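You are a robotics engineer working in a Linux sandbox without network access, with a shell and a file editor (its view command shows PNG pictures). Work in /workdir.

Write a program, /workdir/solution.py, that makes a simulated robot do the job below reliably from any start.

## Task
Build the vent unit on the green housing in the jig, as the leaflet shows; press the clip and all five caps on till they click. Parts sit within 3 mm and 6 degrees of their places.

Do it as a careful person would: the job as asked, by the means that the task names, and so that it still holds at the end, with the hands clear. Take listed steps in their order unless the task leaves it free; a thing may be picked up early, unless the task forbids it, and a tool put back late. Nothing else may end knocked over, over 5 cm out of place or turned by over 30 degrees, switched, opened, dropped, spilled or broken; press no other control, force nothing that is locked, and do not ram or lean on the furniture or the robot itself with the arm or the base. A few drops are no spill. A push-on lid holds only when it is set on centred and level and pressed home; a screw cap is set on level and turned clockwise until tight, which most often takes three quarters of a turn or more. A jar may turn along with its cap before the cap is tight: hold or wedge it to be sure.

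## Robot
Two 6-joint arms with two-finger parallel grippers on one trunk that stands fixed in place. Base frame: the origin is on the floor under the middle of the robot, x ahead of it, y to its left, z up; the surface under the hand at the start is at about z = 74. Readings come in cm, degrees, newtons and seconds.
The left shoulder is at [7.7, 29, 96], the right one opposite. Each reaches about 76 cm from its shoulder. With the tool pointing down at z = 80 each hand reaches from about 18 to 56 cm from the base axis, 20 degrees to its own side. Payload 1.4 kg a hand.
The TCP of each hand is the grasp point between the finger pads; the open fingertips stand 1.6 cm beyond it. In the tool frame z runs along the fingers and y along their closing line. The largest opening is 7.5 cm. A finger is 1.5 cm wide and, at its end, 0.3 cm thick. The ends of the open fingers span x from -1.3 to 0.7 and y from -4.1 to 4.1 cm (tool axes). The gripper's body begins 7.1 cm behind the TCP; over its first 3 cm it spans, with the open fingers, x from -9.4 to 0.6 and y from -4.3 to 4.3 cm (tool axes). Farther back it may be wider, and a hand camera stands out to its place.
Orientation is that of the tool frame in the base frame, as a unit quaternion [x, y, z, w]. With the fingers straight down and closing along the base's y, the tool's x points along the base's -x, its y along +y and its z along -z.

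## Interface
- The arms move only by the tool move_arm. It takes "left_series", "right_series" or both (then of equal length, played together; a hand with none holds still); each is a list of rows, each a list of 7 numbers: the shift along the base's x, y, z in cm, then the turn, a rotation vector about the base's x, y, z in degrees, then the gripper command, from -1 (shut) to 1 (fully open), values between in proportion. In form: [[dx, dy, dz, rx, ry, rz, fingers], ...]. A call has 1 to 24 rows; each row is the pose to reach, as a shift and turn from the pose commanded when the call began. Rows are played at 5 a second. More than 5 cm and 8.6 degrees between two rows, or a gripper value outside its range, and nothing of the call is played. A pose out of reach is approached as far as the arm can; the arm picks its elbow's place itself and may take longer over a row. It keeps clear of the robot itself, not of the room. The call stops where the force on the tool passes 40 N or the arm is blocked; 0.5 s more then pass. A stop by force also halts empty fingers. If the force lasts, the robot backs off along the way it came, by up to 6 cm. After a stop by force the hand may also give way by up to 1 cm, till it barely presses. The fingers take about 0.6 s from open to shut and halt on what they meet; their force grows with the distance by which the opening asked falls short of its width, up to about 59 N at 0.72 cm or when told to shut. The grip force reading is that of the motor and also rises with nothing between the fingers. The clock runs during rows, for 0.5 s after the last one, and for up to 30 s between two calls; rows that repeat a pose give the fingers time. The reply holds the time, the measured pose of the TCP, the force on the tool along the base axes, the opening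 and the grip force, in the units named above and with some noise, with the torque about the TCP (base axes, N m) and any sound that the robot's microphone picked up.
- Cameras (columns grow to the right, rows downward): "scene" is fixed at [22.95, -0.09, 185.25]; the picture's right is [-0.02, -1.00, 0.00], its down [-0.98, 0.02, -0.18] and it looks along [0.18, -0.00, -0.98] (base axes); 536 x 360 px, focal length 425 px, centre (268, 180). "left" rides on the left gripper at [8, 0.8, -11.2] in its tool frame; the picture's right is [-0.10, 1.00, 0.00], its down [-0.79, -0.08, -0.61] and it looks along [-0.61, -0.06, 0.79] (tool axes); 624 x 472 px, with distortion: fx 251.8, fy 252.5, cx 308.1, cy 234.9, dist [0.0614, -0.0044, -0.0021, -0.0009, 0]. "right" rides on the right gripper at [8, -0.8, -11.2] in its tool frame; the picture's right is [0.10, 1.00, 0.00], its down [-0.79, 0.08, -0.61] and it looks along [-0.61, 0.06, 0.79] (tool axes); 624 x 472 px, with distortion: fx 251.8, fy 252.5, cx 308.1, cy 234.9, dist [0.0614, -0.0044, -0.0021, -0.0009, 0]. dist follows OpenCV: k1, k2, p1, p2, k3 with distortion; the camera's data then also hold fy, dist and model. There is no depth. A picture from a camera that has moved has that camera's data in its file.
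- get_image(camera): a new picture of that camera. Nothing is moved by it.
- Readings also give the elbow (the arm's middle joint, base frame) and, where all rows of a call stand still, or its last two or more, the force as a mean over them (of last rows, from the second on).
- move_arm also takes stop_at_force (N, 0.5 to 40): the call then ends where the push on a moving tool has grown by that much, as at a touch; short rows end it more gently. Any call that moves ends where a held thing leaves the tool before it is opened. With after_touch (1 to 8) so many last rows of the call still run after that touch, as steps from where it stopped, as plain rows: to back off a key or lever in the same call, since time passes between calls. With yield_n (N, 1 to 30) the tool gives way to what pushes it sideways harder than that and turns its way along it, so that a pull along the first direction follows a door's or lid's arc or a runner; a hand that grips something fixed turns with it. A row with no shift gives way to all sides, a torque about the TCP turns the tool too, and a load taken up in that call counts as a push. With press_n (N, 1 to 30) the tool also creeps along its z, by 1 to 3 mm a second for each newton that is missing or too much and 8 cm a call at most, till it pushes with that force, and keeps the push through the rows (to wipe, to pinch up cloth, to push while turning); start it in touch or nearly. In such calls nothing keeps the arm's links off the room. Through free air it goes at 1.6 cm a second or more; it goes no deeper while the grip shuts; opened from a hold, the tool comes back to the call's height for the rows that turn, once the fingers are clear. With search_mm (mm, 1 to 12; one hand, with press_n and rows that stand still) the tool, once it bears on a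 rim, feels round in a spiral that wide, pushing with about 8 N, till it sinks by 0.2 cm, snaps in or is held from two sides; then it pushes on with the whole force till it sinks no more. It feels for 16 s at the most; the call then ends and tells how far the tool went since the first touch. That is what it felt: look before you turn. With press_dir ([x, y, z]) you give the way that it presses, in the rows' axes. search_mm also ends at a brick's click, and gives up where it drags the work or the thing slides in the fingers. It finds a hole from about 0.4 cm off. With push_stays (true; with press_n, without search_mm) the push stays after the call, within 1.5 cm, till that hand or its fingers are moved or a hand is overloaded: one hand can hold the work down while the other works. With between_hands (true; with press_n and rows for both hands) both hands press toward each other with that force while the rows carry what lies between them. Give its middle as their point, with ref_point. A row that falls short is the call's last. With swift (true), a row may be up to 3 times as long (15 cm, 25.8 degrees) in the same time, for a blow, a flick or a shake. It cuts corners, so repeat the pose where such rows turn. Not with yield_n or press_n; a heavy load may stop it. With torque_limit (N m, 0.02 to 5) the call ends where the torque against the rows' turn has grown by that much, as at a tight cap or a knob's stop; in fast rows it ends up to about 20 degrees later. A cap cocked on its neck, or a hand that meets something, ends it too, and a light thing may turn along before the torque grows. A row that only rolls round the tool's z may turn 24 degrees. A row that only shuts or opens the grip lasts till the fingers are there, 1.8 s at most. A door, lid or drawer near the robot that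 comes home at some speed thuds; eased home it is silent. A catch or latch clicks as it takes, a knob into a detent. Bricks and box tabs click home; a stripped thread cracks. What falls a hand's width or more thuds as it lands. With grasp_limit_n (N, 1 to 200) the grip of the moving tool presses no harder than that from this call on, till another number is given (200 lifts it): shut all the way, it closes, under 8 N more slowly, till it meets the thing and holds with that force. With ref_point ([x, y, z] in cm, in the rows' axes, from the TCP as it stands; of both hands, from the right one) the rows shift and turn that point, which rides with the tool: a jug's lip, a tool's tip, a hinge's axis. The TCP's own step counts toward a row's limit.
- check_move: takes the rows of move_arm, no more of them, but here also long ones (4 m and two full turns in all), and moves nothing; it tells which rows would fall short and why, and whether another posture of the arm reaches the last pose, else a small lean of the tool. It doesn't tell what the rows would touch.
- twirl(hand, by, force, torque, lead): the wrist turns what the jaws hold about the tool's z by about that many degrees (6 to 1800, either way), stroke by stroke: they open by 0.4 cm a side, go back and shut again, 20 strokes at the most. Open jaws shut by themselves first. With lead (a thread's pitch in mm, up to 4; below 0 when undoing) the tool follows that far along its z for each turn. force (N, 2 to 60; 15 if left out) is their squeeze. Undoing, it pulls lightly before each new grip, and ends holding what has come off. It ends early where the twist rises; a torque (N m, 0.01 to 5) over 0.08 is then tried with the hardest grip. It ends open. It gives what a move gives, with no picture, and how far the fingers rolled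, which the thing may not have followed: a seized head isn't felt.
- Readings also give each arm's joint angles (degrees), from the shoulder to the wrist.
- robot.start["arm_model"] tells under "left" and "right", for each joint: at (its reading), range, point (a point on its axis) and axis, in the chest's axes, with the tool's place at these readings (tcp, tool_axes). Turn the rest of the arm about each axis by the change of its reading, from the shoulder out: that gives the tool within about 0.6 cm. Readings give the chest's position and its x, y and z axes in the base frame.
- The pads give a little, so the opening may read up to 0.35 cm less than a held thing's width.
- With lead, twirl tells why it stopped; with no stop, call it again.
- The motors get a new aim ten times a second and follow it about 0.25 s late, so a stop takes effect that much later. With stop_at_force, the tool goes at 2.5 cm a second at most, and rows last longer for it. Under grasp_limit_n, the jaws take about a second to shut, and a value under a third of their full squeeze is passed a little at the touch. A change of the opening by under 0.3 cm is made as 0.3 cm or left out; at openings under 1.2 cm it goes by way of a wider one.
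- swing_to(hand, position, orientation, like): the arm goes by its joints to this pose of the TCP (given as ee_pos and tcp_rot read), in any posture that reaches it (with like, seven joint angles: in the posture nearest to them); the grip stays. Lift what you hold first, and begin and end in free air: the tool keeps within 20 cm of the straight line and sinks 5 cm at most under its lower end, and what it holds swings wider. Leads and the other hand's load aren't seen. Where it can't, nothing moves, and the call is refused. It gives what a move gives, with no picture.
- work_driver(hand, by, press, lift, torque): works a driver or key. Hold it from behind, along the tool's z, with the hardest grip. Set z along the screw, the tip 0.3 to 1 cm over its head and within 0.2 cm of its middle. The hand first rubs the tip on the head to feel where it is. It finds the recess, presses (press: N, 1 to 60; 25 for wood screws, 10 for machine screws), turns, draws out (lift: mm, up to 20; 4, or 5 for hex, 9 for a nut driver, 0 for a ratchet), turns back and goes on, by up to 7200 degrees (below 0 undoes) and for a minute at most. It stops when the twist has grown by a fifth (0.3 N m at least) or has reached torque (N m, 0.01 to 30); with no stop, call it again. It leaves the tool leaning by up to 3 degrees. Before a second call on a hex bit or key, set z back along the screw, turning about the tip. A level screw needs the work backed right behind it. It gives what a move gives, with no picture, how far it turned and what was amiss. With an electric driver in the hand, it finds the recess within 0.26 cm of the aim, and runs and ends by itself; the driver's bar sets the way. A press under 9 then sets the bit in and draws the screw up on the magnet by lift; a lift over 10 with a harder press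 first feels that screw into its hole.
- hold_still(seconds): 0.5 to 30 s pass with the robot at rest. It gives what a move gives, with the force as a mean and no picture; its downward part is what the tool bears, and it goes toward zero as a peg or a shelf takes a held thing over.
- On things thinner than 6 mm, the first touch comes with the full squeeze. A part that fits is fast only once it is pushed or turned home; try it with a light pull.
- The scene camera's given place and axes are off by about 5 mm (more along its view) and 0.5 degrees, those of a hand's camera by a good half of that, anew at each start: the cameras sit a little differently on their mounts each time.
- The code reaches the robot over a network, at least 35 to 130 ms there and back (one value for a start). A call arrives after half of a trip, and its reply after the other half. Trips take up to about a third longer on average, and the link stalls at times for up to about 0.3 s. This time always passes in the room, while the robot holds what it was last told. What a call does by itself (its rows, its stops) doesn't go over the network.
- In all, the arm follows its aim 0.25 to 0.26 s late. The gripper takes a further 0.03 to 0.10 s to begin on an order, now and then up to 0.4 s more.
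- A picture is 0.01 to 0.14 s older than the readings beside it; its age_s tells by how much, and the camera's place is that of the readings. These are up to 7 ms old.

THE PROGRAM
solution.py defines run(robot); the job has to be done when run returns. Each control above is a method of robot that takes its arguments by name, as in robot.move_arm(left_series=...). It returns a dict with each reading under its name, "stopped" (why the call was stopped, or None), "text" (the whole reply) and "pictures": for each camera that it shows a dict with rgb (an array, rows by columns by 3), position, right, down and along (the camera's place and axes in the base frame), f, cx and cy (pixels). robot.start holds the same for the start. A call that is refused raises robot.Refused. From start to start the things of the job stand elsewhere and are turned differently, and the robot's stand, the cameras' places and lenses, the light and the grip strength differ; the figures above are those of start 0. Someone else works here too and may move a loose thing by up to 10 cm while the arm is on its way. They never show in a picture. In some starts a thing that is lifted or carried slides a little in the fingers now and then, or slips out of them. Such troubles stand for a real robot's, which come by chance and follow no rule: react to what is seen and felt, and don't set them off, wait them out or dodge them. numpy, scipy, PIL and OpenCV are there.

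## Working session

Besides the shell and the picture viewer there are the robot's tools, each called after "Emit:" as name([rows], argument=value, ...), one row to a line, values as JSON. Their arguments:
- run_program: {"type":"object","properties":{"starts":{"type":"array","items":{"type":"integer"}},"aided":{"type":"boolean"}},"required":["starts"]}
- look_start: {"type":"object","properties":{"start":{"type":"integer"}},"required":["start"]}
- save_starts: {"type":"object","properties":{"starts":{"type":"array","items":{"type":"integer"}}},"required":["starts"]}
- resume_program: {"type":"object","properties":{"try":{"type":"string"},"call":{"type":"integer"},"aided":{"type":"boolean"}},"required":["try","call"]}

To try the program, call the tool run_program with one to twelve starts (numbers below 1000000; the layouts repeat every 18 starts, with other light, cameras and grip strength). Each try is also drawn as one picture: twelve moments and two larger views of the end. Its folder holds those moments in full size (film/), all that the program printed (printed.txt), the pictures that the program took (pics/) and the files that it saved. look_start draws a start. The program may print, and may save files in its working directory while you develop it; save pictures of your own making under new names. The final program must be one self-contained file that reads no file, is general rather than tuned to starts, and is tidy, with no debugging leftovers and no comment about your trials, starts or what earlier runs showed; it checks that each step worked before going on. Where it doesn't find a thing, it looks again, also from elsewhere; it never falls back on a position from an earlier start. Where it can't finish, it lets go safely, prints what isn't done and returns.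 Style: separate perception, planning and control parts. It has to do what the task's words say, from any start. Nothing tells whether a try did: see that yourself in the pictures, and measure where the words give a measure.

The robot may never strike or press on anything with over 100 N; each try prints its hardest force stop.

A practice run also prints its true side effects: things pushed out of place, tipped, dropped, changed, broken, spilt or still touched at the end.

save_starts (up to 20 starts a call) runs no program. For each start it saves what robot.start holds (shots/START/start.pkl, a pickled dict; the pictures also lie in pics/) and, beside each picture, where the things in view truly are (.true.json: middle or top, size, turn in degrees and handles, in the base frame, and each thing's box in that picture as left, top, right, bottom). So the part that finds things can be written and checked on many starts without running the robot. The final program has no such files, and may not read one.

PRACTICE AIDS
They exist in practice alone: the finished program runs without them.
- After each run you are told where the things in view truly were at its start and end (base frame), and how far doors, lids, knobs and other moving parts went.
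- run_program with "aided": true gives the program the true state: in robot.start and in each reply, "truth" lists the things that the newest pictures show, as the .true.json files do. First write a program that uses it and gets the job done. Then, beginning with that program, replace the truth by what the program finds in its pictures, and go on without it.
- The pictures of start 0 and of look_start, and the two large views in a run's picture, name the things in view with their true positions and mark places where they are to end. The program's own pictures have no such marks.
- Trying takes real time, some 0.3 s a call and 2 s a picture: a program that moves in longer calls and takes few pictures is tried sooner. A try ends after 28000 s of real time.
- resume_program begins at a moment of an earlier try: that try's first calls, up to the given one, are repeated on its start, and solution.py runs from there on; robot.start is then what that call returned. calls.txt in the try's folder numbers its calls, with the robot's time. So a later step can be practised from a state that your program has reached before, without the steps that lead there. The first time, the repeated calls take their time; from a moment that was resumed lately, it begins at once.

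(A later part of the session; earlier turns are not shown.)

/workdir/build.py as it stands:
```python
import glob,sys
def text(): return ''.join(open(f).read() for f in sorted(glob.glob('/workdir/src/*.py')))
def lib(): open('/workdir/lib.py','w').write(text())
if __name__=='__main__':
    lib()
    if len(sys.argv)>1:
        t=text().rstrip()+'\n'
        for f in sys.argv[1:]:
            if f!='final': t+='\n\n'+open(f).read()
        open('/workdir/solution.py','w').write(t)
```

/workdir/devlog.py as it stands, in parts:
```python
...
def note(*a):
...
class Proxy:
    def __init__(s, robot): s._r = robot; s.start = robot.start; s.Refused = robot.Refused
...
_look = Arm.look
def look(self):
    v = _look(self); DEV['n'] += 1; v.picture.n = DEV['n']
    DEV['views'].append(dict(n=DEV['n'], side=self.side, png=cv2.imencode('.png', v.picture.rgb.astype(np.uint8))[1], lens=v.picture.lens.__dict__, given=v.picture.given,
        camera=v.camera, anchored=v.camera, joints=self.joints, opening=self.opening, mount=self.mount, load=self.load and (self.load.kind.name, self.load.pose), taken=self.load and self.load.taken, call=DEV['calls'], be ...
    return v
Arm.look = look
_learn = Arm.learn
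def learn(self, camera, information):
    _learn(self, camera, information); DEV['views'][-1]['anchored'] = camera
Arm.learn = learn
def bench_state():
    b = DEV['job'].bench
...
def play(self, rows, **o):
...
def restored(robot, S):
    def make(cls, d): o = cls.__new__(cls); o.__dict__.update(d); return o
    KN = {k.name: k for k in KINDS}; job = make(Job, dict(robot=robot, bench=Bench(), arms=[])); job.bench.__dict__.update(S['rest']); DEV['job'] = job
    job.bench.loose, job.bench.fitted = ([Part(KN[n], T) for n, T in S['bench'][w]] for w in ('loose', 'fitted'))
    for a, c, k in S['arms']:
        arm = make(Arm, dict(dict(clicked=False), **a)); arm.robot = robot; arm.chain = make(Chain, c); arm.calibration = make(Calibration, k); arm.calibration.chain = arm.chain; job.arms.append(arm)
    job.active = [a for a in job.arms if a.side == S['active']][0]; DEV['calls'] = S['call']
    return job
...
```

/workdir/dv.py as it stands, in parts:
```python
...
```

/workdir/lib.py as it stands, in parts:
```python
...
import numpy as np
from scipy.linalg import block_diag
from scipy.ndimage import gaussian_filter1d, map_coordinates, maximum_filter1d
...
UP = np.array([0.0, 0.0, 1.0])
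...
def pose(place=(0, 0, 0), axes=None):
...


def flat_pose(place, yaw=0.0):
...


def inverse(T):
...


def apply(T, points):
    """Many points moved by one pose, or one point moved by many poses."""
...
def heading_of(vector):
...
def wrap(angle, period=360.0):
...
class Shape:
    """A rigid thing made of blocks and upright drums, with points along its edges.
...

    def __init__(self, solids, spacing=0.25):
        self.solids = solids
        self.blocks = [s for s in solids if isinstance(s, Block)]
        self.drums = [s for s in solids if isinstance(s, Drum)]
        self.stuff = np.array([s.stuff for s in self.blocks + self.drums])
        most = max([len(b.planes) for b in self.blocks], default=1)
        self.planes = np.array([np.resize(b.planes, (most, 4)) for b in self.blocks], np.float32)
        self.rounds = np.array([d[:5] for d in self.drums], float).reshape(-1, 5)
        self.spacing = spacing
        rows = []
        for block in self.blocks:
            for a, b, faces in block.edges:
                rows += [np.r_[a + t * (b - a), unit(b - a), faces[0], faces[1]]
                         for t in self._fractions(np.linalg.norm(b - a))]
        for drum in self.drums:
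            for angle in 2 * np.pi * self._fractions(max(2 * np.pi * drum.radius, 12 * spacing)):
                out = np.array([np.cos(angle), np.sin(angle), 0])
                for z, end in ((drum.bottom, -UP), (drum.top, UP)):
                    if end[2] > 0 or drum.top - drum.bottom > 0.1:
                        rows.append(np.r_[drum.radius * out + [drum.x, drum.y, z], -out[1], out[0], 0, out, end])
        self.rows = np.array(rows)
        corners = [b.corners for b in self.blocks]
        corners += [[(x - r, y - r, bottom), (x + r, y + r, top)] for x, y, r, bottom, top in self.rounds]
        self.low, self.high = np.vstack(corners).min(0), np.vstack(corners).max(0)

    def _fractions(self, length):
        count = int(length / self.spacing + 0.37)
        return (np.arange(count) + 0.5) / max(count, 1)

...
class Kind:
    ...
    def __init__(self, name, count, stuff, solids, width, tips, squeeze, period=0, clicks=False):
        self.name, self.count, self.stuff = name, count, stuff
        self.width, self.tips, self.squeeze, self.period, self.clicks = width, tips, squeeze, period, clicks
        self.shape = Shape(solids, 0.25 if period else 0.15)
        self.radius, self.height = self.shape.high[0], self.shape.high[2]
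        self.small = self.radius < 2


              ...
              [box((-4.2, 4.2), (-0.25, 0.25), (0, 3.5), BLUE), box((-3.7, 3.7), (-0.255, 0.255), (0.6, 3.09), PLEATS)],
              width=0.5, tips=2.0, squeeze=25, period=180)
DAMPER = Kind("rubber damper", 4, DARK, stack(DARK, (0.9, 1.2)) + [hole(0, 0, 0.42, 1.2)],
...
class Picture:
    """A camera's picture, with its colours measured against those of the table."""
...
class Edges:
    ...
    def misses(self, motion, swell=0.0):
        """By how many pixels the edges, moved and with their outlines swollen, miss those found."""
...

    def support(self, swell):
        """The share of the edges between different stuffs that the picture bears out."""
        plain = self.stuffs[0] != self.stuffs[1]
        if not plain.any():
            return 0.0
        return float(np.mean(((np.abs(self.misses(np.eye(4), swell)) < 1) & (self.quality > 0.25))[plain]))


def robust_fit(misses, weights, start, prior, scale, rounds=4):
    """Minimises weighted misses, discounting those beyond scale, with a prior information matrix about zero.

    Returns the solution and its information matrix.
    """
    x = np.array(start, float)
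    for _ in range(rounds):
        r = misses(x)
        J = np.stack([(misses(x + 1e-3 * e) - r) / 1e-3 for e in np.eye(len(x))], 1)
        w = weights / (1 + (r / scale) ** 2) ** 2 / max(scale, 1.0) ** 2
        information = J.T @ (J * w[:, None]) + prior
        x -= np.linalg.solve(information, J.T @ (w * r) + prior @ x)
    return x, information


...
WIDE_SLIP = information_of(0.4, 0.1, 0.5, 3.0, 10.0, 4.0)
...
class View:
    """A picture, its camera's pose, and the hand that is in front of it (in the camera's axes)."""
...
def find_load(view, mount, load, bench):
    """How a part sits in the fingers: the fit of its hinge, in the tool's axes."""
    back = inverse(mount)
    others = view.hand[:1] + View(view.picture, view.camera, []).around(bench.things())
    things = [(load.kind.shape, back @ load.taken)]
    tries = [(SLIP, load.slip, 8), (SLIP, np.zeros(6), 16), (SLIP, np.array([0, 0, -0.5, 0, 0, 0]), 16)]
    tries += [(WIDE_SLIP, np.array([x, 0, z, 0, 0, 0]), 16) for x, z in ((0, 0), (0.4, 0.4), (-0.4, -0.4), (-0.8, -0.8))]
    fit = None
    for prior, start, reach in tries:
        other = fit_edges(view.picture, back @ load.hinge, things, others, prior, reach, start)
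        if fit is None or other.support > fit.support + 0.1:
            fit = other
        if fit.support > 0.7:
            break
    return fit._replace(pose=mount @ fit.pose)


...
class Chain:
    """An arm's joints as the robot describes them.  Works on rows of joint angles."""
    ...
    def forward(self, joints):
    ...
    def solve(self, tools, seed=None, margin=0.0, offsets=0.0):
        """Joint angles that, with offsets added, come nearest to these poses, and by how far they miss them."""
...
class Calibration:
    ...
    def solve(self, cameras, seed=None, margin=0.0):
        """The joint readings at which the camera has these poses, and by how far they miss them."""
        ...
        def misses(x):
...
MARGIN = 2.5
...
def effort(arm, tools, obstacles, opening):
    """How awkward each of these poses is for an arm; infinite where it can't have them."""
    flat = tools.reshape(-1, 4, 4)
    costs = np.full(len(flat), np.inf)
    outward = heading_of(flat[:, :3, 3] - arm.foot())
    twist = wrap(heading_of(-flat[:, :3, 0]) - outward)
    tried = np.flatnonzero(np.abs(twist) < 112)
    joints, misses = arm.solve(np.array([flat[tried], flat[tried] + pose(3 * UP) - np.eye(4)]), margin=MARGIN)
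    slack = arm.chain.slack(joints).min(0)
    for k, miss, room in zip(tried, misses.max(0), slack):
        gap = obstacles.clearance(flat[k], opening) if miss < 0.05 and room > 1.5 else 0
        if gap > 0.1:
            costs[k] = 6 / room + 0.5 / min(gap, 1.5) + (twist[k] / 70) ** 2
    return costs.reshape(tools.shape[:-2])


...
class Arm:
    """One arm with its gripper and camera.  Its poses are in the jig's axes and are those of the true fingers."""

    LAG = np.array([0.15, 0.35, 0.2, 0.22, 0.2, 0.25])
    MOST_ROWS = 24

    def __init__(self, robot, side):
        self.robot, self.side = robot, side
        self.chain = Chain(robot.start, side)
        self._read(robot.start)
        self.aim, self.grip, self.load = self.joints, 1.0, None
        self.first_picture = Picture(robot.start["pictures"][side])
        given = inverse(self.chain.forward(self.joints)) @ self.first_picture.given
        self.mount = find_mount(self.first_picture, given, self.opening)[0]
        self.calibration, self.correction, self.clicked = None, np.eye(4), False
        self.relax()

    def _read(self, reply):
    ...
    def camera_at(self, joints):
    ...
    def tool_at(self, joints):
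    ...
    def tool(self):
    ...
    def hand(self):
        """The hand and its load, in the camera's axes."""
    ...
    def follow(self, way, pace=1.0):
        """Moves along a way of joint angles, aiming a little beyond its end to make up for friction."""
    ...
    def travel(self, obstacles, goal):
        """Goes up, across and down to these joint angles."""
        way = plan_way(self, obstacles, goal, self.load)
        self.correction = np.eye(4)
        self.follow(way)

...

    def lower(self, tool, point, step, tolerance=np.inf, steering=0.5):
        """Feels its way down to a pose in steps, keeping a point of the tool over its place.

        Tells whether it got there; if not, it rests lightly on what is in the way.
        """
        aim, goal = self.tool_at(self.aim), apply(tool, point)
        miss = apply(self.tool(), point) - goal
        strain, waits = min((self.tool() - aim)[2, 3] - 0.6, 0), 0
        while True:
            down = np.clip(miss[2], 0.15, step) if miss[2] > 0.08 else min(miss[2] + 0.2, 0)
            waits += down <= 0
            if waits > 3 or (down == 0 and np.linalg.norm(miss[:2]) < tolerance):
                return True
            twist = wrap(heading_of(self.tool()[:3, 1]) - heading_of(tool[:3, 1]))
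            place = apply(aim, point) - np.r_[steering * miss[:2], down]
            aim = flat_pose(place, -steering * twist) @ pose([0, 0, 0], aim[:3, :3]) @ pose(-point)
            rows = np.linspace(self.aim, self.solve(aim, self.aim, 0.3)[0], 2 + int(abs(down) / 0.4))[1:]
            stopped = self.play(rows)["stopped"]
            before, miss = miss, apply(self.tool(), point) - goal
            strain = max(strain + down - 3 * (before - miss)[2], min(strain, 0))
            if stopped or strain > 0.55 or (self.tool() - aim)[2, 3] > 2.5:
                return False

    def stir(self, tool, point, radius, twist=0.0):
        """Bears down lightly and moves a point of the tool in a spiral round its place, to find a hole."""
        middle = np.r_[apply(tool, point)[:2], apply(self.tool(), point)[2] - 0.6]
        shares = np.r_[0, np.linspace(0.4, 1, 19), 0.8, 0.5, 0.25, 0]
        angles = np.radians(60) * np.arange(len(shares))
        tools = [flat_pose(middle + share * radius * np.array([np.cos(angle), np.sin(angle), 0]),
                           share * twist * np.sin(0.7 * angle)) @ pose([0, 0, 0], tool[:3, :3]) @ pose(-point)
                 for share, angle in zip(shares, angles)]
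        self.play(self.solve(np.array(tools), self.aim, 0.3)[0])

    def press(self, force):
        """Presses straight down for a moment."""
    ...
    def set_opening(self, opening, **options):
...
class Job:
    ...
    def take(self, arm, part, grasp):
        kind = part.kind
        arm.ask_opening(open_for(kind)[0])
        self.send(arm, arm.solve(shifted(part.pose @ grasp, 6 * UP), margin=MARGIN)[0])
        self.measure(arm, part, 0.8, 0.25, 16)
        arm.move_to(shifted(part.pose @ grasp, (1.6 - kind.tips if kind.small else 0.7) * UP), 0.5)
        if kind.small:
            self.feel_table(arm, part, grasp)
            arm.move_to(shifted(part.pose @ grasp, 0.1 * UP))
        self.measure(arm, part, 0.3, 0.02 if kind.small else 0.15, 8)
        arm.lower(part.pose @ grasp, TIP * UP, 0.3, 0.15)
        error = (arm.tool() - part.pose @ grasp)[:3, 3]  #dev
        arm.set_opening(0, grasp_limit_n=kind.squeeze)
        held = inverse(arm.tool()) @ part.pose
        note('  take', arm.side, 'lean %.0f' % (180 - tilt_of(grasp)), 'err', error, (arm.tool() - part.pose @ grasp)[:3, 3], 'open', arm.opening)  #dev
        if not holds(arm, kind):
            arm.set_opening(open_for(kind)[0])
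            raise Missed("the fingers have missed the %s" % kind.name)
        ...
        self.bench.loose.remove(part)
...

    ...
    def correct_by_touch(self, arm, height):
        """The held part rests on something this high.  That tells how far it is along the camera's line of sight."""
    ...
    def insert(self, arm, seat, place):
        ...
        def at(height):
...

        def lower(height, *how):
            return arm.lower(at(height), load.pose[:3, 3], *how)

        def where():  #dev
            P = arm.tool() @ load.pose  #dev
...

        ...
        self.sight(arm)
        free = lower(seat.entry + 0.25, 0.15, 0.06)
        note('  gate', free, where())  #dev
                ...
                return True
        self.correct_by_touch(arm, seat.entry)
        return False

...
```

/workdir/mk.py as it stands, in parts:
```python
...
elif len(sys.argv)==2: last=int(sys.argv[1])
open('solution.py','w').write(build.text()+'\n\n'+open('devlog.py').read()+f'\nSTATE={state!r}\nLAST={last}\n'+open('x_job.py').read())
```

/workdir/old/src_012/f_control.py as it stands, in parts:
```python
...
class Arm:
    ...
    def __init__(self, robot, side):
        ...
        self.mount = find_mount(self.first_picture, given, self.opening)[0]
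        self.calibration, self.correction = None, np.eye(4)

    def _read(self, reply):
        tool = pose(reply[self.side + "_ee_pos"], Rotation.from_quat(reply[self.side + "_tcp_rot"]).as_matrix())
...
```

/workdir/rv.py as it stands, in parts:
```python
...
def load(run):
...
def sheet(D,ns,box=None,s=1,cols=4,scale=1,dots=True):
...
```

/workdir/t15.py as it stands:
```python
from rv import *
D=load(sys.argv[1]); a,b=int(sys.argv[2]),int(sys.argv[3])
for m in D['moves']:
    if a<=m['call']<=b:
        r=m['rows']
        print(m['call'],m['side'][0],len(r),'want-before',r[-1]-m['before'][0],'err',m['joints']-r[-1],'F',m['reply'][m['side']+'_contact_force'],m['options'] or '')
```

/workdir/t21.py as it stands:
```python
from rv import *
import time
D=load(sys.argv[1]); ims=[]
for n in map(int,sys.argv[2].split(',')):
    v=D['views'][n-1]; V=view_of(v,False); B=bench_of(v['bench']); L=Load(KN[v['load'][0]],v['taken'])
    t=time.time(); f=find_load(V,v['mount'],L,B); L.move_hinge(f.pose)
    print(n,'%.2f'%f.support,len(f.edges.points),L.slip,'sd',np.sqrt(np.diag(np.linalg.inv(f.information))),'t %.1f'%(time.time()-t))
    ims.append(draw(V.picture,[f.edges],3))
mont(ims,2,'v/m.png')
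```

View /workdir/v/m.png

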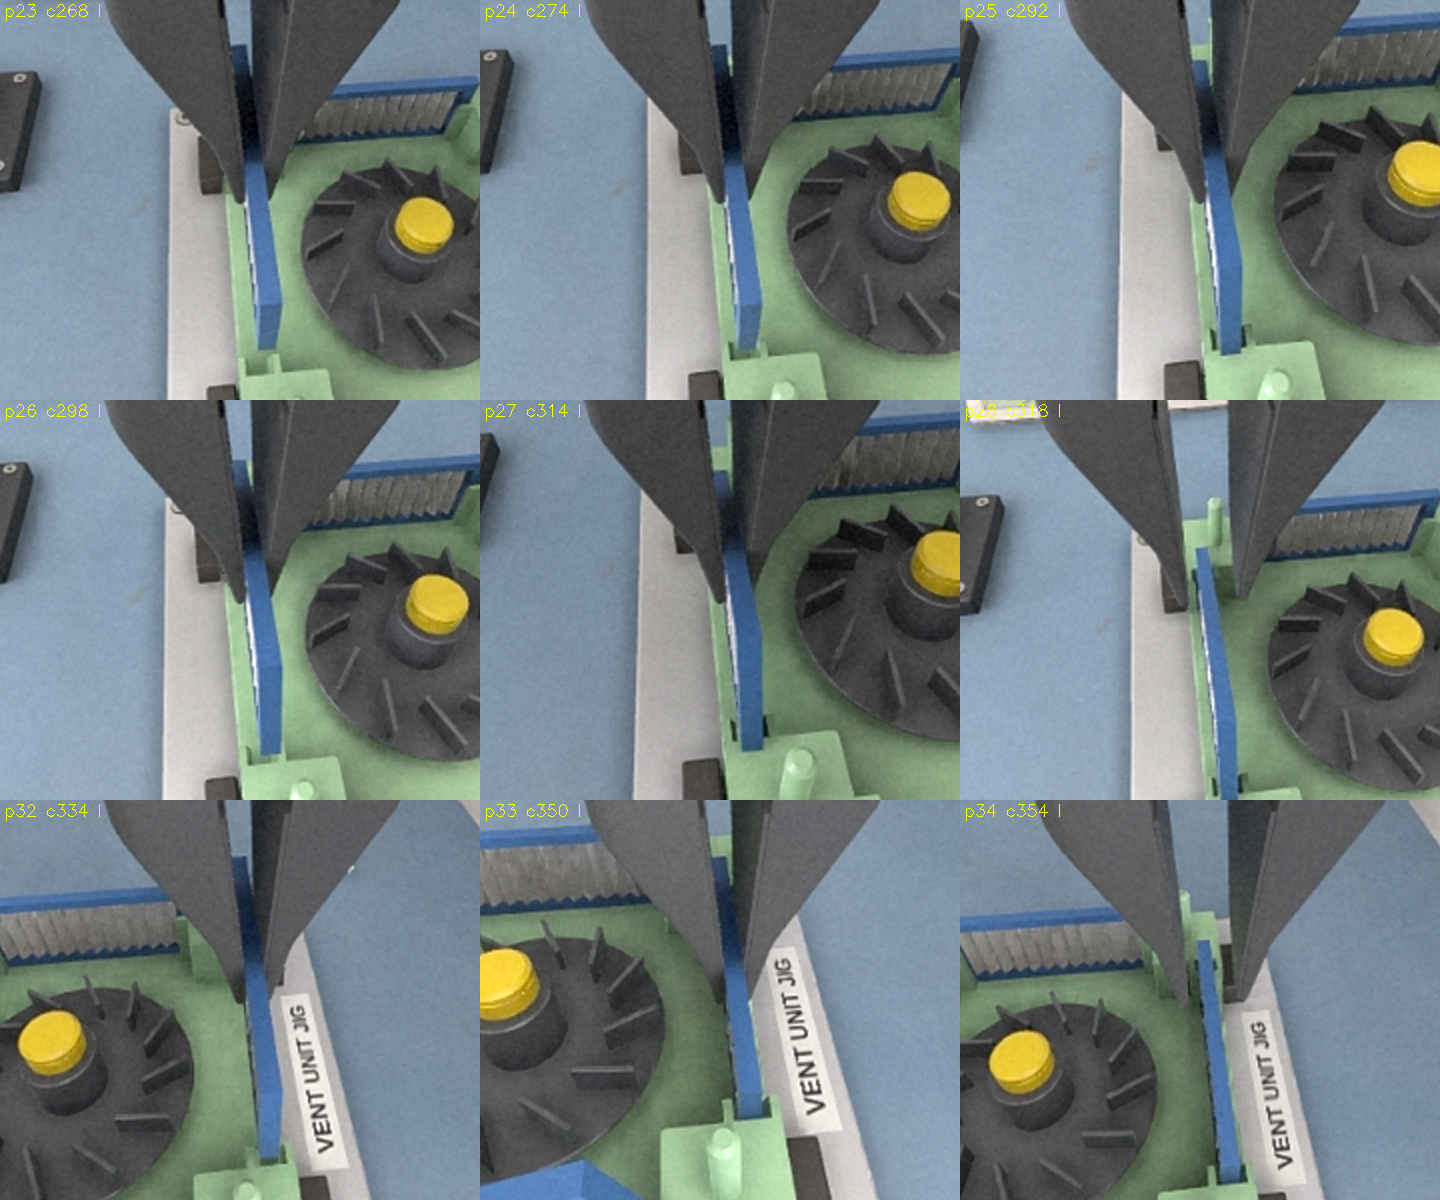

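```bash
cd /workdir && python3 rv.py 017 41,42,43,44,45,47 c; python3 t20.py 017 394 416 damper | sed 's/array//'; python3 t15.py 017 394 416;  python3 t20.py 017 505 521 damper | sed 's/array//'
```

```text
394 l 24 tool [-15.4  -30.79   5.6 ] lead [-0.72  1.85  0.75] F [-0.1, 1.3, 0.9] w 3.82 (([-15.5, -30.3,   0.6]), 0)  
396 l 7 tool [-15.33 -31.18   3.99] lead [-0.29  0.2  -0.72] F [-0.5, 1.4, 0.9] w 3.82 (([-15.5, -30.3,   0.6]), 0)  
397 l 2 tool [-15.64 -30.5    2.47] lead [-0.11 -0.37  0.43] F [0.4, -1.5, 0.0] w 3.82 (([-15.5, -30.3,   0.6]), 0)  
398 l 2 tool [-15.57 -31.04   2.56] lead [-0.17 -0.08 -0.08] F [-1.3, 1.4, 0.7] w 3.82 (([-15.5, -30.3,   0.6]), 0)  
399 l 15 tool [-17.5  -29.13  17.6 ] lead [-0.02  0.52 -0.52] F [0.7, -2.5, 1.2] w 3.82 (([-15.5, -30.3,   0.6]), 0)  
401 l 13 tool [-15.71 -30.03   4.7 ] lead [-0.61  1.38  1.74] F [0.2, -0.8, -0.8] w 3.82 (([-15.5, -30.3,   0.6]), 0)  
403 l 7 tool [-15.48 -30.64   3.32] lead [-0.05  0.21 -0.19] F [-1.8, 3.1, 0.6] w 3.82 (([-15.5, -30.3,   0.6]), 0)  
404 l 2 tool [-15.54 -30.45   2.71] lead [-0.01  0.13  0.03] F [0.1, -3.1, 0.3] w 3.82 (([-15.5, -30.3,   0.6]), 0)  
405 l 2 tool [-15.63 -30.27   2.33] lead [ 0.08 -0.05  0.02] F [-1.2, 1.4, 0.4] w 3.82 (([-15.5, -30.3,   0.6]), 0)  
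406 l 2 tool [-15.58 -30.43   2.13] lead [ 0.07  0.02 -0.19] F [-0.8, 1.2, -0.1] w 3.82 (([-15.5, -30.3,   0.6]), 0)  
407 l 2 tool [-15.6  -30.47   2.14] lead [ 0.12  0.06 -0.6 ] F [1.3, -1.9, 2.9] w 3.82 (([-15.5, -30.3,   0.6]), 0)  
408 l 2 tool [-15.7  -30.42   2.02] lead [ 0.25  0.02 -0.88] F [1.6, -4.1, 2.0] w 3.82 (([-15.5, -30.3,   0.6]), 0)  
409 l 2 tool [-15.56 -30.34   1.98] lead [ 0.19 -0.07 -1.24] F [0.7, -3.6, 3.8] w 3.82 (([-15.5, -30.3,   0.6]), 0)  
410 l 2 tool [-15.51 -30.44   2.07] lead [ 0.15 -0.03 -1.73] F [0.6, -2.3, 5.6] w 3.82 (([-15.5, -30.3,   0.6]), 0)  
411 l 8 tool [-15.76 -29.99   2.18] lead [ 0.14 -0.1   0.37] F [0.8, -1.5, 0.0] w 3.82 (([-15.5, -30.3,   0.6]), 0)  
413 l 1 tool [-15.52 -30.49   2.56] lead [0.02 0.09 0.03] F [-2.3, 4.2, -0.8] w 3.82 (([-15.5, -30.3,   0.6]), 0)  
414 l 1 tool [-15.51 -30.64   2.74] lead [ 0.    0.18 -0.31] F [-0.8, 2.0, 0.5] w 3.82 (([-15.5, -30.3,   0.6]), 0)  
415 l 3 tool [-15.55 -30.49   2.57] lead [ 0.04  0.03 -0.12] F [-0.1, 2.6, -0.1] w 1.64 (([-15.3, -30.5,   1. ]), 1) {'grasp_limit_n': 12} 
416 l 23 tool [5.34 5.72 9.99] lead [0.14 0.02 0.03] F [-1.8, -0.6, -0.1] w 1.64 (([5.8, 5. , 8.8]), 1)  
394 l 24 want-before [ 47.65  27.8  -46.8   22.63   0.69 -82.13] err [ 0.02  1.08 -1.19 -4.4   0.01 -0.08] F [-0.1, 1.3, 0.9] 
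396 l 7 want-before [ 0.26  2.81 -0.37 -1.95 -0.16  0.28] err [-0.18 -1.28  0.85 -0.5   0.09 -0.12] F [-0.5, 1.4, 0.9] 
397 l 2 want-before [ 0.29 -1.74  6.2  -3.53 -0.09  0.2 ] err [-0.23  0.73 -0.4   0.53  0.07 -0.16] F [0.4, -1.5, 0.0] 
398 l 2 want-before [ 0.32  3.4  -7.09  2.83 -0.07  0.22] err [-0.17 -1.22  2.31 -1.16  0.1  -0.13] F [-1.3, 1.4, 0.7] 
399 l 15 want-before [ -1.08 -31.8   27.98  -4.05   0.15  22.64] err [ 0.17 -0.19 -0.81 -0.41 -0.05  0.17] F [0.7, -2.5, 1.2] 
401 l 13 want-before [ -1.01  28.18 -27.48  12.75  -0.17  -4.72] err [-0.02  3.73 -4.15 -2.54  0.05  0.06] F [0.2, -0.8, -0.8] 
403 l 7 want-before [-0.   -2.51  8.45 -7.03 -0.05 -0.08] err [ 0.05 -0.07 -0.36 -0.1   0.07  0.17] F [-1.8, 3.1, 0.6] 
404 l 2 want-before [-0.06 -1.18  3.8  -2.09 -0.07 -0.23] err [ 0.04  0.44 -0.86  0.23  0.07  0.23] F [0.1, -3.1, 0.3] 
405 l 2 want-before [-0.04 -0.4   1.68 -1.09 -0.07 -0.29] err [ 0.05  0.06 -0.05  0.19  0.06  0.35] F [-1.2, 1.4, 0.4] 
406 l 2 want-before [-0.05  1.04 -1.26  0.03 -0.06 -0.45] err [ 0.08 -0.46  0.48 -0.1   0.04  0.18] F [-0.8, 1.2, -0.1] 
407 l 2 want-before [-0.1   0.73 -0.12 -0.53 -0.04 -0.14] err [ 0.16 -0.97  0.58  0.2   0.07  0.16] F [1.3, -1.9, 2.9] 
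408 l 2 want-before [-0.2   1.15 -0.02 -0.93 -0.07 -0.13] err [ 0.28 -0.65 -0.67  1.43  0.04  0.13] F [1.6, -4.1, 2.0] 
409 l 2 want-before [-0.36  1.29  0.28 -1.68 -0.04 -0.11] err [ 0.19 -1.47  0.16  1.41  0.06  0.01] F [0.7, -3.6, 3.8] 
410 l 2 want-before [-0.19  2.22 -0.78 -1.54 -0.06  0.07] err [ 0.14 -2.39  0.88  1.31 -0.04 -0.09] F [0.6, -2.3, 5.6] 
411 l 8 want-before [-0.04 -2.6   4.22 -1.43  0.04  0.09] err [ 0.1   0.3   0.27 -0.2  -0.06 -0.07] F [0.8, -1.5, 0.0] 
413 l 1 want-before [-0.09  2.72 -6.54  3.44  0.06  0.16] err [ 0.07 -0.95  1.95 -1.39 -0.04 -0.28] F [-2.3, 4.2, -0.8] 
414 l 1 want-before [-0.05  1.61 -2.94  1.73  0.04  0.44] err [ 0.07 -1.14  1.53 -1.02 -0.08 -0.08] F [-0.8, 2.0, 0.5] 
415 l 3 want-before [-0.07  1.14 -1.53  1.02  0.08  0.08] err [ 0.08 -0.81  1.35 -0.72  0.05 -0.03] F [-0.1, 2.6, -0.1] {'grasp_limit_n': 12}
416 l 23 want-before [-51.54 -34.64  50.06 -15.09   0.37 -31.54] err [ 0.17 -0.12  0.31 -0.04  0.23  0.05] F [-1.8, -0.6, -0.1] 
505 r 7 tool [-5.92  5.14 10.06] lead [-0.06  0.04  0.01] F [-3.1, -4.8, 0.0] w 1.62 (([-5.4,  5.9,  8.7]), 1)  
506 r 2 tool [-6.04  5.09  9.44] lead [0.03 0.11 0.18] F [0.7, 1.7, 0.0] w 1.62 (([-5.5,  5.8,  7.9]), 1)  
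507 r 2 tool [-5.87  5.21  9.23] lead [-0.11  0.05 -0.07] F [1.1, 1.3, 1.6] w 1.62 (([-5.4,  6. ,  7.8]), 1)  
508 r 2 tool [-6.    5.1   8.45] lead [-0.03  0.15  0.26] F [0.5, 3.2, 0.8] w 1.62 (([-5.4,  5.8,  6.9]), 1)  
509 r 1 tool [-5.99  5.12  8.55] lead [-0.03  0.18  0.29] F [-0.4, -1.1, -0.4] w 1.62 (([-5.4,  5.8,  7.1]), 1)  
510 r 1 tool [-5.99  5.12  8.56] lead [-0.02  0.22  0.31] F [-0.3, -0.6, 0.3] w 1.62 (([-5.4,  5.8,  7.1]), 1)  
511 r 1 tool [-5.85  5.26  8.99] lead [-0.16  0.12 -0.1 ] F [1.4, 3.5, 0.5] w 1.62 (([-5.3,  6. ,  7.5]), 2)  
513 r 1 tool [-5.99  5.3   9.  ] lead [-0.1   0.06 -0.03] F [0.8, 0.3, -0.5] w 1.62 (([-5.4,  5.9,  7.3]), 1)  
514 r 1 tool [-5.96  5.27  8.87] lead [-0.12  0.04 -0.06] F [0.9, 0.4, -0.1] w 1.62 (([-5.4,  5.9,  7.2]), 1)  
515 r 1 tool [-6.01  5.33  8.87] lead [-0.07 -0.06 -0.22] F [1.9, 4.9, -0.1] w 1.62 (([-5.4,  5.9,  7.1]), 1)  
516 r 1 tool [-6.03  5.18  8.43] lead [-0.03  0.01  0.07] F [3.4, 5.3, -0.1] w 1.62 (([-5.5,  5.8,  6.6]), 1)  
517 r 1 tool [-6.15  5.02  8.03] lead [0.13 0.17 0.33] F [-1.3, -0.8, 0.0] w 1.62 (([-5.6,  5.6,  6.3]), 1)  
518 r 1 tool [-5.72  5.36  8.99] lead [-0.21 -0.07 -0.52] F [2.3, 3.7, 1.2] w 1.62 (([-5.3,  6.1,  7.3]), 2)  
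519 r 2 tool [-5.98  5.32  8.34] lead [ 0.04 -0.04 -0.39] F [1.0, 1.5, 1.7] w 1.62 (([-5.4,  5.9,  6.6]), 2)  
520 r 2 tool [-5.99  5.32  8.27] lead [ 0.06 -0.04 -0.81] F [-2.6, -4.6, 3.2] w 1.62 (([-5.4,  6. ,  6.6]), 2)  
521 r 2 tool [-5.87  5.28  8.28] lead [-0.06  0.01 -1.32] F [1.3, 2.7, 4.0] w 1.62 (([-5.4,  6. ,  6.6]), 2)  
```

View /workdir/v/m.png

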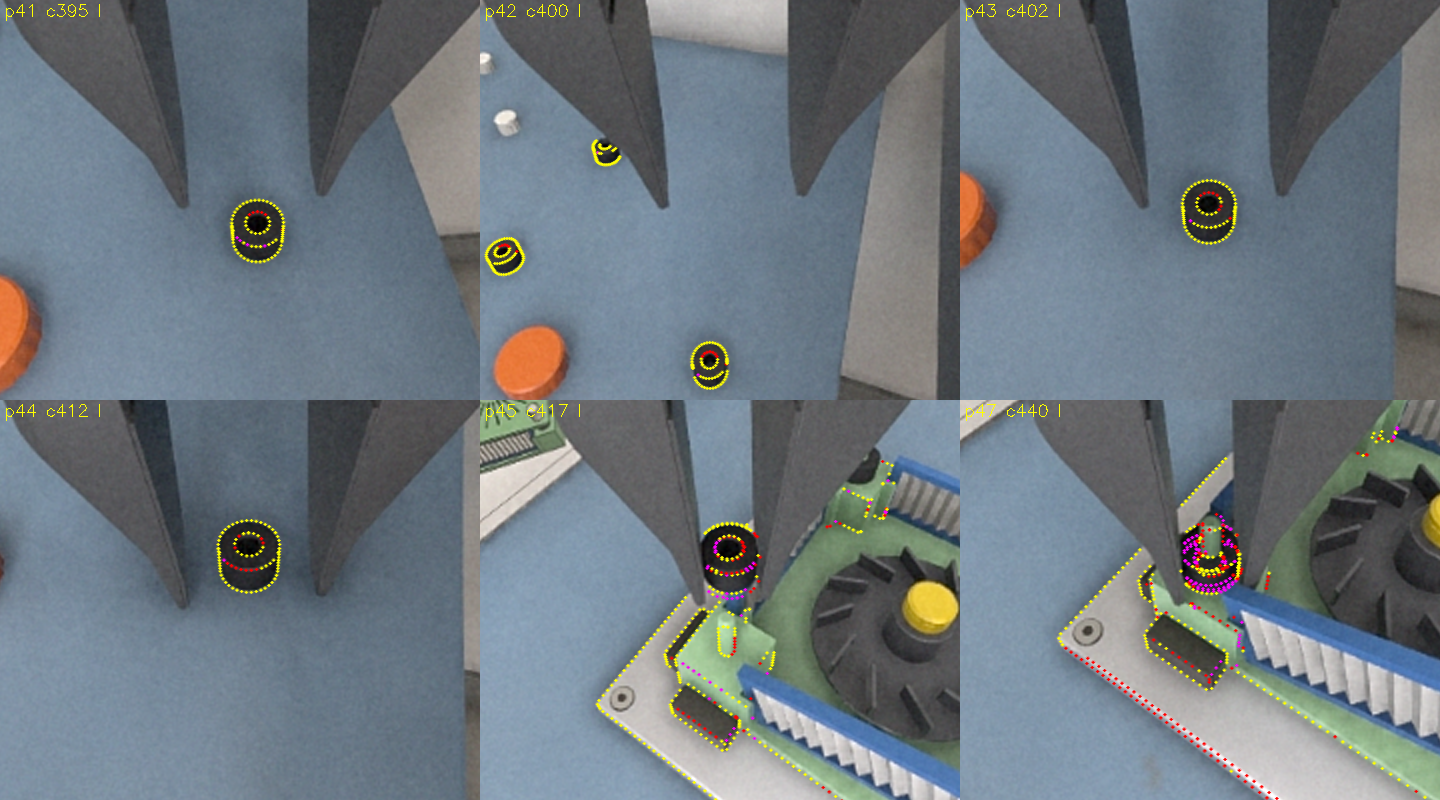

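```bash
cd /workdir && cat > t22.py <<'EOF'
from rv import *
R=[]
for run in sys.argv[1:]:
    D=load(run); ch={s:Chain(D['start'],s) for s in('left','right')}
    for m in D['moves']:
        r=m['rows']; c=ch[m['side']]; lead=(c.forward(r[-1])-c.forward(m['joints']))[:3,3]
        if len(r)>5 and len(r)!=24 and not m['options']: R.append((m['joints'][2]-c.straight,np.abs(m['joints']-r[-1]).max(),np.linalg.norm(lead),len(r),m['call']))
R=np.array(R)
for a,b in((0,15),(15,20),(20,25),(25,30),(30,40),(40,50),(50,70),(70,150)):
    k=(R[:,0]>=a)&(R[:,0]<b)
    if k.any(): print(a,b,k.sum(),'joint err',np.percentile(R[k,1],[50,90,100]),'lead',np.percentile(R[k,2],[50,90,100]))
print(R[R[:,2]>.8])
D=load('017')
for m in D['moves']:
    if m['call'] in(394,401): print(m['rows'][-9:],m['joints'],m['reply']['t'],m['reply']['text'][-300:]); print(ch['left'].straight)
    if m['call'] in (393,392,399,400): print(m['call'],m['reply']['t'])
EOF
python3 t22.py 015 016 017
```

```text
0 15 3 joint err [1.28 3.58 4.15] lead [0.8 2.  2.3]
15 20 5 joint err [0.3  0.96 1.1 ] lead [0.12 0.35 0.41]
20 25 4 joint err [1.7  2.31 2.56] lead [0.28 0.3  0.31]
25 30 5 joint err [0.48 1.68 2.15] lead [0.13 0.43 0.53]
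30 40 8 joint err [0.77 0.86 0.89] lead [0.2  0.39 0.73]
40 50 6 joint err [0.33 0.82 1.08] lead [0.21 0.3  0.3 ]
50 70 21 joint err [0.32 0.56 0.91] lead [0.14 0.26 0.3 ]
70 150 58 joint err [0.34 0.6  4.25] lead [0.17 0.3  2.38]
[[ 70.98   4.25   2.38   9.    16.  ]
 [  3.94   1.28   0.8    7.   396.  ]
 [  0.49   4.15   2.3   13.   401.  ]]
392 510.1
[[ 58.99  74.8   19.88  85.29  88.56  -1.32]
 [ 61.54  76.38  18.39  85.5   88.6   -5.71]
 [ 64.07  77.01  18.39  85.5   88.64 -10.09]
 [ 66.62  77.85  16.5   86.44  88.67 -14.46]
 [ 68.63  79.52  14.59  87.39  88.69 -17.88]
 [ 68.64  79.1   16.9   85.7   88.69 -17.85]
 [ 68.79  78.75  18.59  84.4   88.7  -18.09]
 [ 68.79  78.75  18.59  84.4   88.7  -18.09]
 [ 68.64  78.4   18.39  84.62  88.69 -17.84]] [ 68.66  79.48  17.2   80.22  88.7  -17.93] 517.1 ripper_width: 7.5
right_gripper_force: 0.1
right_joint angles: [-17.3, 2.9, 0.0, 102.6, 75.7, 86.1, -0.6]
right_elbow: [9.2, -30.99, 122.41]
left joints allow a turn about the tool's z of: [30.0, 0.0]
chest position: [-0.02, -0.0, 96.0]
chest axes: [[1.0, 0.0, 0.0], [0.0, 1.0, 0.0], [0.0, 0.0, 1.0]]
13.747516379046829
399 525.0
[[67.48 65.24 29.32 80.14 88.64  2.66]
 [67.33 69.21 24.96 82.29 88.62  2.  ]
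 [67.2  72.98 20.59 84.49 88.6   1.39]
 [67.06 76.88 18.   85.69 88.58  0.77]
 [67.   79.59 14.59 87.39 88.56  0.44]
 [67.02 79.05 16.93 85.75 88.56  0.46]
 [67.   78.7  18.59 84.51 88.55  0.21]
 [67.   78.7  18.59 84.51 88.55  0.21]
 [67.02 78.35 18.39 84.73 88.56  0.46]] [67.   82.09 14.24 82.19 88.61  0.52] 529.9 per_width: 7.5
right_gripper_force: 0.1
right_joint angles: [-17.3, 2.9, 0.0, 102.6, 75.7, 86.1, -0.6]
right_elbow: [9.2, -30.99, 122.41]
left joints allow a turn about the tool's z of: [50.0, -120.0]
chest position: [-0.02, -0.0, 96.0]
chest axes: [[1.0, 0.0, 0.0], [0.0, 1.0, 0.0], [0.0, 0.0, 1.0]]
13.747516379046829
```

```bash
cd /workdir && cat > t23.py <<'EOF'
from rv import *
D=load(sys.argv[1]); sheet(D,[int(x) for x in sys.argv[2].split(',')],(270,180,360,360),5,4,.8,sys.argv[-1]!='p')
EOF
python3 t23.py 017 24,25,26,32
```

```text
(no output)
```

View /workdir/v/m.png

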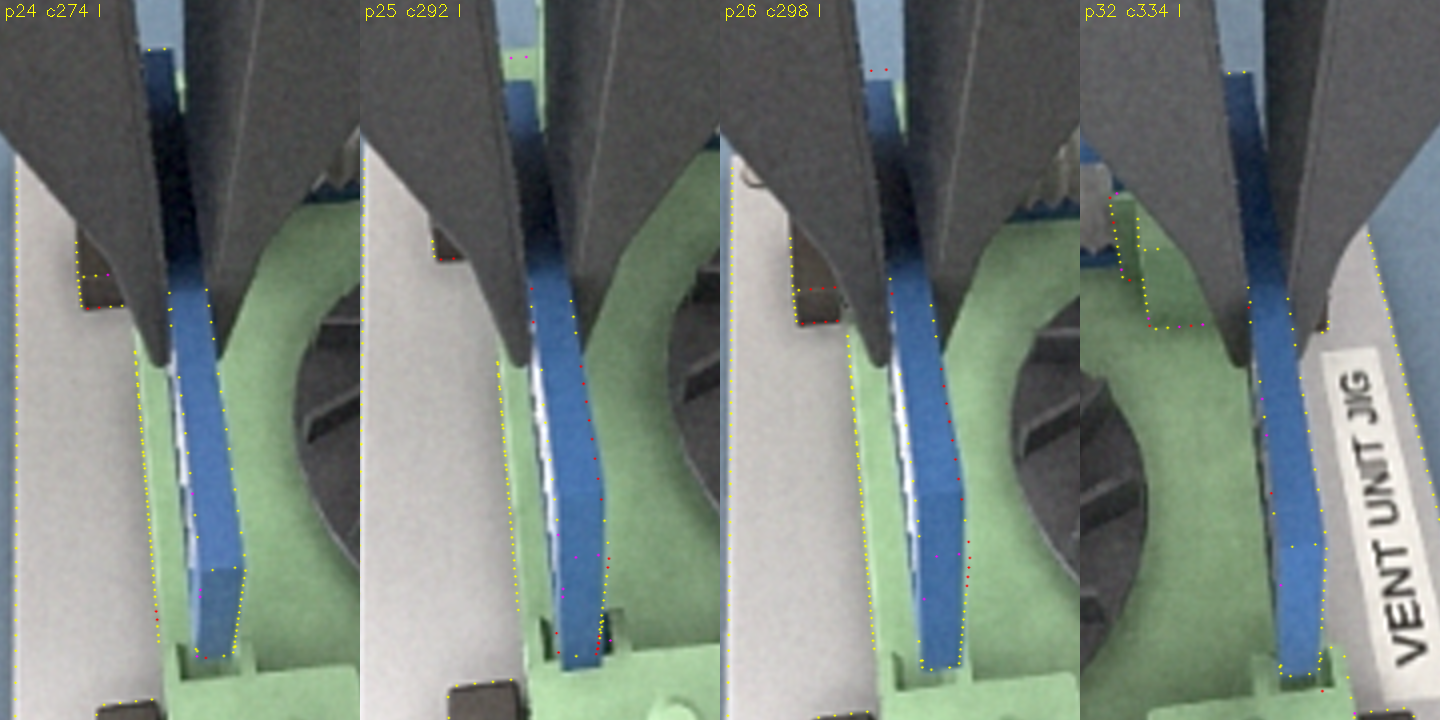

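```bash
cd /workdir && cat > ed.py <<'EOF'
def sub(f,a,b):
    f='/workdir/'+f; s=open(f).read(); assert s.count(a)==1,(f,a,s.count(a)); open(f,'w').write(s.replace(a,b))
def cut(f,a,b,new):
    f='/workdir/'+f; s=open(f).read(); i=s.index(a); j=s.index(b,i) if b else len(s); open(f,'w').write(s[:i]+new+s[j:])
A,B,V,W,K,P,C,J=['src/'+n+'.py' for n in('a_geom','b_shapes','c_vision','c_wfind','d_kinematics','e_plan','f_control','g_job')]
EOF
python3 - <<'EOF'
from ed import *
sub(A,'''    def __init__(self, solids, spacing=0.25):''','''    def __init__(self, solids, spacing=0.25, fewest=0):''')
sub(A,'''                         for t in self._fractions(np.linalg.norm(b - a))]''','''                         for t in self._fractions(np.linalg.norm(b - a), fewest * (np.linalg.norm(b - a) > 0.3))]''')
sub(A,'''    def _fractions(self, length):
        count = int(length / self.spacing + 0.37)
''','''    def _fractions(self, length, fewest=0):
        count = max(int(length / self.spacing + 0.37), fewest)
''')
sub(B,"Shape(solids, 0.25 if period else 0.15)","Shape(solids, 0.25 if period else 0.15, 8)")
sub(B,"width=0.5, tips=2.0, squeeze=25","width=0.5, tips=2.0, squeeze=50")
cut(V,'    def support(self','\n\ndef robust_fit','''    def support(self, swell):
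        """The share of the edges between different stuffs that the picture bears out, in the worst direction."""
        plain = self.stuffs[0] != self.stuffs[1]
        if plain.sum() < 4:
            return 0.0
        good = (np.abs(self.misses(np.eye(4), swell)) < 1) & (self.quality > 0.25)
        ways = self.across[plain]
        return float(eigh(ways.T @ (ways * good[plain, None]), ways.T @ ways + 0.1 * np.eye(2), eigvals_only=True)[0])
''')
sub(A,"from scipy.linalg import block_diag","from scipy.linalg import block_diag, eigh")
sub(W,'''    tries += [(WIDE_SLIP, np.array([x, 0, z, 0, 0, 0]), 16) for x, z in ((0, 0), (0.4, 0.4), (-0.4, -0.4), (-0.8, -0.8))]
''','''    tries += [(WIDE_SLIP, np.array([along, 0, along, 0, pitch, 0]), 16)
              for along, pitch in ((0, 0), (0, 12), (0, -12), (0.4, 0), (-0.4, 0), (-0.8, 0))]
''')
sub(P,'''    joints, misses = arm.solve(np.array([flat[tried], flat[tried] + pose(3 * UP) - np.eye(4)]), margin=MARGIN)
    slack = arm.chain.slack(joints).min(0)
    for k, miss, room in zip(tried, misses.max(0), slack):
''','''    joints, misses = arm.solve(np.array([flat[tried], flat[tried] + pose(5 * UP) - np.eye(4)]), margin=MARGIN)
    slack, bends = arm.chain.slack(joints).min(0), joints[..., 2].min(0) - arm.chain.straight
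    for k, miss, room, bend in zip(tried, misses.max(0), slack, bends):
''')
sub(P,"costs[k] = 6 / room + 0.5","costs[k] = 4 / room + (32 / bend) ** 2 + 0.5")
cut(C,'    def lower(self','    def stir','''    def lower(self, tool, point, step, tolerance=np.inf, steering=0.5, patience=0.9):
        """Feels its way down to a pose in steps, keeping a point of the tool over its place.

        Tells whether it got there.  It gives up, resting on what is in the way, when the aim has run ahead of the
        tool by patience more than it needs to in free air.
        """
        aim, goal = self.tool_at(self.aim), apply(tool, point)
        miss, waits = apply(self.tool(), point) - goal, 0
        while True:
            down = np.clip(miss[2], 0.15, step) if miss[2] > 0.08 else min(miss[2] + 0.2, 0)
            waits += down <= 0
            if waits > 3 or (down == 0 and np.linalg.norm(miss[:2]) < tolerance):
                return True
            twist = wrap(heading_of(self.tool()[:3, 1]) - heading_of(tool[:3, 1]))
            place = apply(aim, point) - np.r_[steering * miss[:2], down]
            aim = flat_pose(place, -steering * twist) @ pose([0, 0, 0], aim[:3, :3]) @ pose(-point)
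            rows = np.linspace(self.aim, self.solve(aim, self.aim, 0.3)[0], 2 + int(abs(down) / 0.4))[1:]
            stopped = self.play(rows)["stopped"]
            before, miss = miss, apply(self.tool(), point) - goal
            lead = (apply(self.tool(), point) - place)[2]
            if (before - miss)[2] > 0.7 * down > 0:
                self.drag = np.clip(lead, 0.3, 1.2)
            if stopped or lead > self.drag + patience:
                return False

''')
sub(C,'''        self.correction = np.eye(4)
        self.follow(way)''','''        self.correction, self.drag = np.eye(4), self.DRAG
        self.follow(way)''')
sub(C,'''    MOST_ROWS = 24
''','''    DRAG = 0.5
    MOST_ROWS = 24
''')
sub(C,"        self.calibration, self.correction, self.clicked = None, np.eye(4), False\n","        self.calibration, self.correction = None, np.eye(4)\n        self.drag, self.clicked = self.DRAG, False\n")
cut(C,'    def look(self','    def learn','''    def look(self):
        """Takes a picture, once the arm is at rest."""
        for _ in range(3):
            before, reply = self.tool(), self.robot.get_image(camera=self.side)
            self._read(reply)
            if np.linalg.norm((self.tool() - before)[:3, 3]) < 0.12:
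                break
            self._read(self.robot.hold_still(seconds=0.5))
        return View(Picture(reply["pictures"][self.side]), self.camera_at(self.joints), self.hand())

''')
sub(J,'''        error = (arm.tool() - part.pose @ grasp)[:3, 3]  #dev
        arm.set_opening(0, grasp_limit_n=kind.squeeze)
        held = inverse(arm.tool()) @ part.pose
''','''        error = (arm.tool() - part.pose @ grasp)[:3, 3]  #dev
        before = arm.joints
        arm.set_opening(0, grasp_limit_n=kind.squeeze)
        held = inverse(arm.tool_at((before + arm.joints) / 2)) @ part.pose
''')
cut(J,'        def lower(height','        def where','''        def lower(height, step, **how):
            return arm.lower(at(height), load.pose[:3, 3], step, **how)

        def depth():
            return seat.entry - (arm.tool() @ load.pose)[2, 3]

''')
cut(J,'        free = lower(seat.entry + 0.25','        self.correct_by_touch(arm, seat','''        free = lower(seat.entry + 0.25, 0.15, tolerance=0.06, patience=0.45)
        note('  gate', free, where())  #dev
        for radius in (0, 0.4, 0.55):
            if radius:
                arm.stir(at(bottom), load.pose[:3, 3], radius, 1.5 * bool(load.kind.period))
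                note('  stir', where())  #dev
            if depth() > 0.5 or lower(seat.entry - 0.6, 0.3, steering=0, patience=0.45):
                lower(bottom - beyond, 0.5, steering=0)
            note('  down', where(), arm.drag)  #dev
            if load.kind.clicks and not arm.clicked and (radius or depth() > 0.5):
                arm.press(30)
                note('  press', arm.clicked, where(), arm.opening)  #dev
            if arm.clicked if load.kind.clicks else depth() > seat.entry - bottom - 0.35:
                return True
''')
sub('devlog.py',"dict(clicked=False)","dict(clicked=False, drag=.5)")
EOF
python3 build.py; python3 t21.py 017 5,6,11,12,17,23,24,25,26,27,37,38,45,57,65,67,69; cat t14.py
```

```text
5 0.99 32 [ 0.08  0.    0.33  0.04 -0.07 -0.  ] sd [0.07 0.02 0.11 0.99 2.83 2.  ] t 0.0
6 0.83 32 [ 0.06  0.01  0.37  0.05 -0.19 -0.02] sd [0.07 0.02 0.11 0.99 2.85 2.  ] t 0.0
11 0.97 66 [ 0.01 -0.01  0.03  0.37 -0.41  0.19] sd [0.03 0.03 0.08 0.48 0.79 0.48] t 0.0
12 0.87 66 [ 0.01 -0.01  0.02  0.24 -0.34  0.13] sd [0.03 0.03 0.07 0.52 0.7  0.48] t 0.0
17 0.86 61 [ 0.06 -0.    0.17  0.45 -0.65  0.15] sd [0.03 0.03 0.07 0.58 0.49 0.47] t 0.0
23 0.87 67 [-0.04 -0.01  0.33  0.2  -0.23  0.23] sd [0.03 0.03 0.07 0.47 0.47 0.44] t 0.0
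24 0.87 69 [-0.02 -0.01  0.3   0.09 -0.48  0.29] sd [0.04 0.03 0.08 0.49 0.55 0.43] t 0.0
25 0.75 56 [ 0.   -0.07 -0.12  0.32  4.28  0.08] sd [0.07 0.03 0.12 0.8  1.29 0.59] t 0.0
26 0.81 67 [ 0.03 -0.06 -0.12  0.18  4.8   0.43] sd [0.03 0.03 0.12 0.59 1.62 0.56] t 0.0
27 0.63 52 [-0.   -0.07  0.15  0.95 15.43 -0.27] sd [0.2  0.05 0.29 1.42 1.89 0.71] t 0.4
37 0.48 55 [ 0.04  0.01 -0.01  0.06 -0.91  0.02] sd [0.07 0.03 0.11 0.97 2.55 2.  ] t 0.3
38 0.51 56 [ 0.04  0.   -0.02  0.03 -1.72  0.  ] sd [0.07 0.02 0.11 0.97 1.86 2.  ] t 0.3
45 0.52 51 [ 0.62 -0.01  0.16 -0.36 -2.1  -0.12] sd [0.15 0.03 0.21 2.22 2.47 3.97] t 0.3
57 0.57 60 [ 0.03 -0.03 -0.24 -0.21  0.7   0.02] sd [0.07 0.02 0.05 0.92 1.87 2.  ] t 0.3
65 0.96 304 [ 0.01 -0.   -0.    0.28 -0.26 -0.09] sd [0.01 0.01 0.02 0.14 0.21 0.05] t 0.1
67 0.91 228 [-0.02 -0.01 -0.01  1.    6.21 -3.66] sd [0.01 0.01 0.02 0.14 0.16 0.07] t 0.1
69 0.95 327 [-0.09 -0.01 -0.02  0.44 17.59 -6.68] sd [0.01 0.01 0.02 0.11 0.12 0.05] t 0.2
from rv import *
import json
class FakeArm(Arm):
    def __init__(s,st,side,H):
        s.side=side; s.chain=Chain(st,side); s.mount=nominal_mount(st,side); s.calibration=Calibration(s.chain,pose([-H[0],-H[1],-74]),s.mount); s.correction=np.eye(4); s.joints=s.aim=s.chain.home; s.opening=7.5; s.load=None
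nm={'brass bush':BUSH,'fan wheel':FAN,'pleated filter':FILTER,'rubber damper':DAMPER,'slotted vent cover':COVER,'spindle clip':CLIP,'corner cap':CAP,'dust cap':DUST_CAP}
for s in map(int,sys.argv[1:]):
    st=pickle.load(open(f'shots/{s}/start.pkl','rb')); H=HOUS[s]; B=Bench(); B.rack=pose([9,25.95,0])
    B.loose=[Part(nm[t['name']],flat_pose([t['centre'][0]-H[0],t['centre'][1]-H[1],1.2 if 'filter' in t['name'] else 0],t['yaw'])) for t in json.load(open(f'shots/{s}/pics/000_scene.true.json'))['things']]
    B.off_table=np.array([(-21,y) for y in range(-60,60)])
    arms=[FakeArm(st,h,H) for h in('left','right')]; o=[]; t=time.time()
    for seat in SEATS:
        if not B.loose_of(seat.kind): continue
        for k in range(3):
            tr=plan_transfer(arms,B,seat)
            if tr is None: part=B.loose_of(seat.kind)[0]; o.append('NONE-%s%s'%(seat.kind.name.split()[-1],part.pose[:2,3].round())); break
            part=tr.part; i=tr.seat
            o.append('%s%s%.0f/%.0f%s'%(seat.kind.name.split()[-1][:3],tr.arm.side[0].upper(),180-tilt_of(tr.grasp),tr.cost,'>' if not i else 't%.0f'%tilt_of(tr.place) if tilt_of(tr.place)>1 else '+%.1f'%(tr.place-seat.pose)[2,3] if (tr.place-seat.pose)[2,3]>.1 else ''))
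            if i: break
            part.pose=tr.place
        B.loose.remove(part); B.fitted.append(Part(seat.kind,seat.pose))
    print(s,' '.join(o),'%.0fs'%(time.time()-t),flush=True)
```

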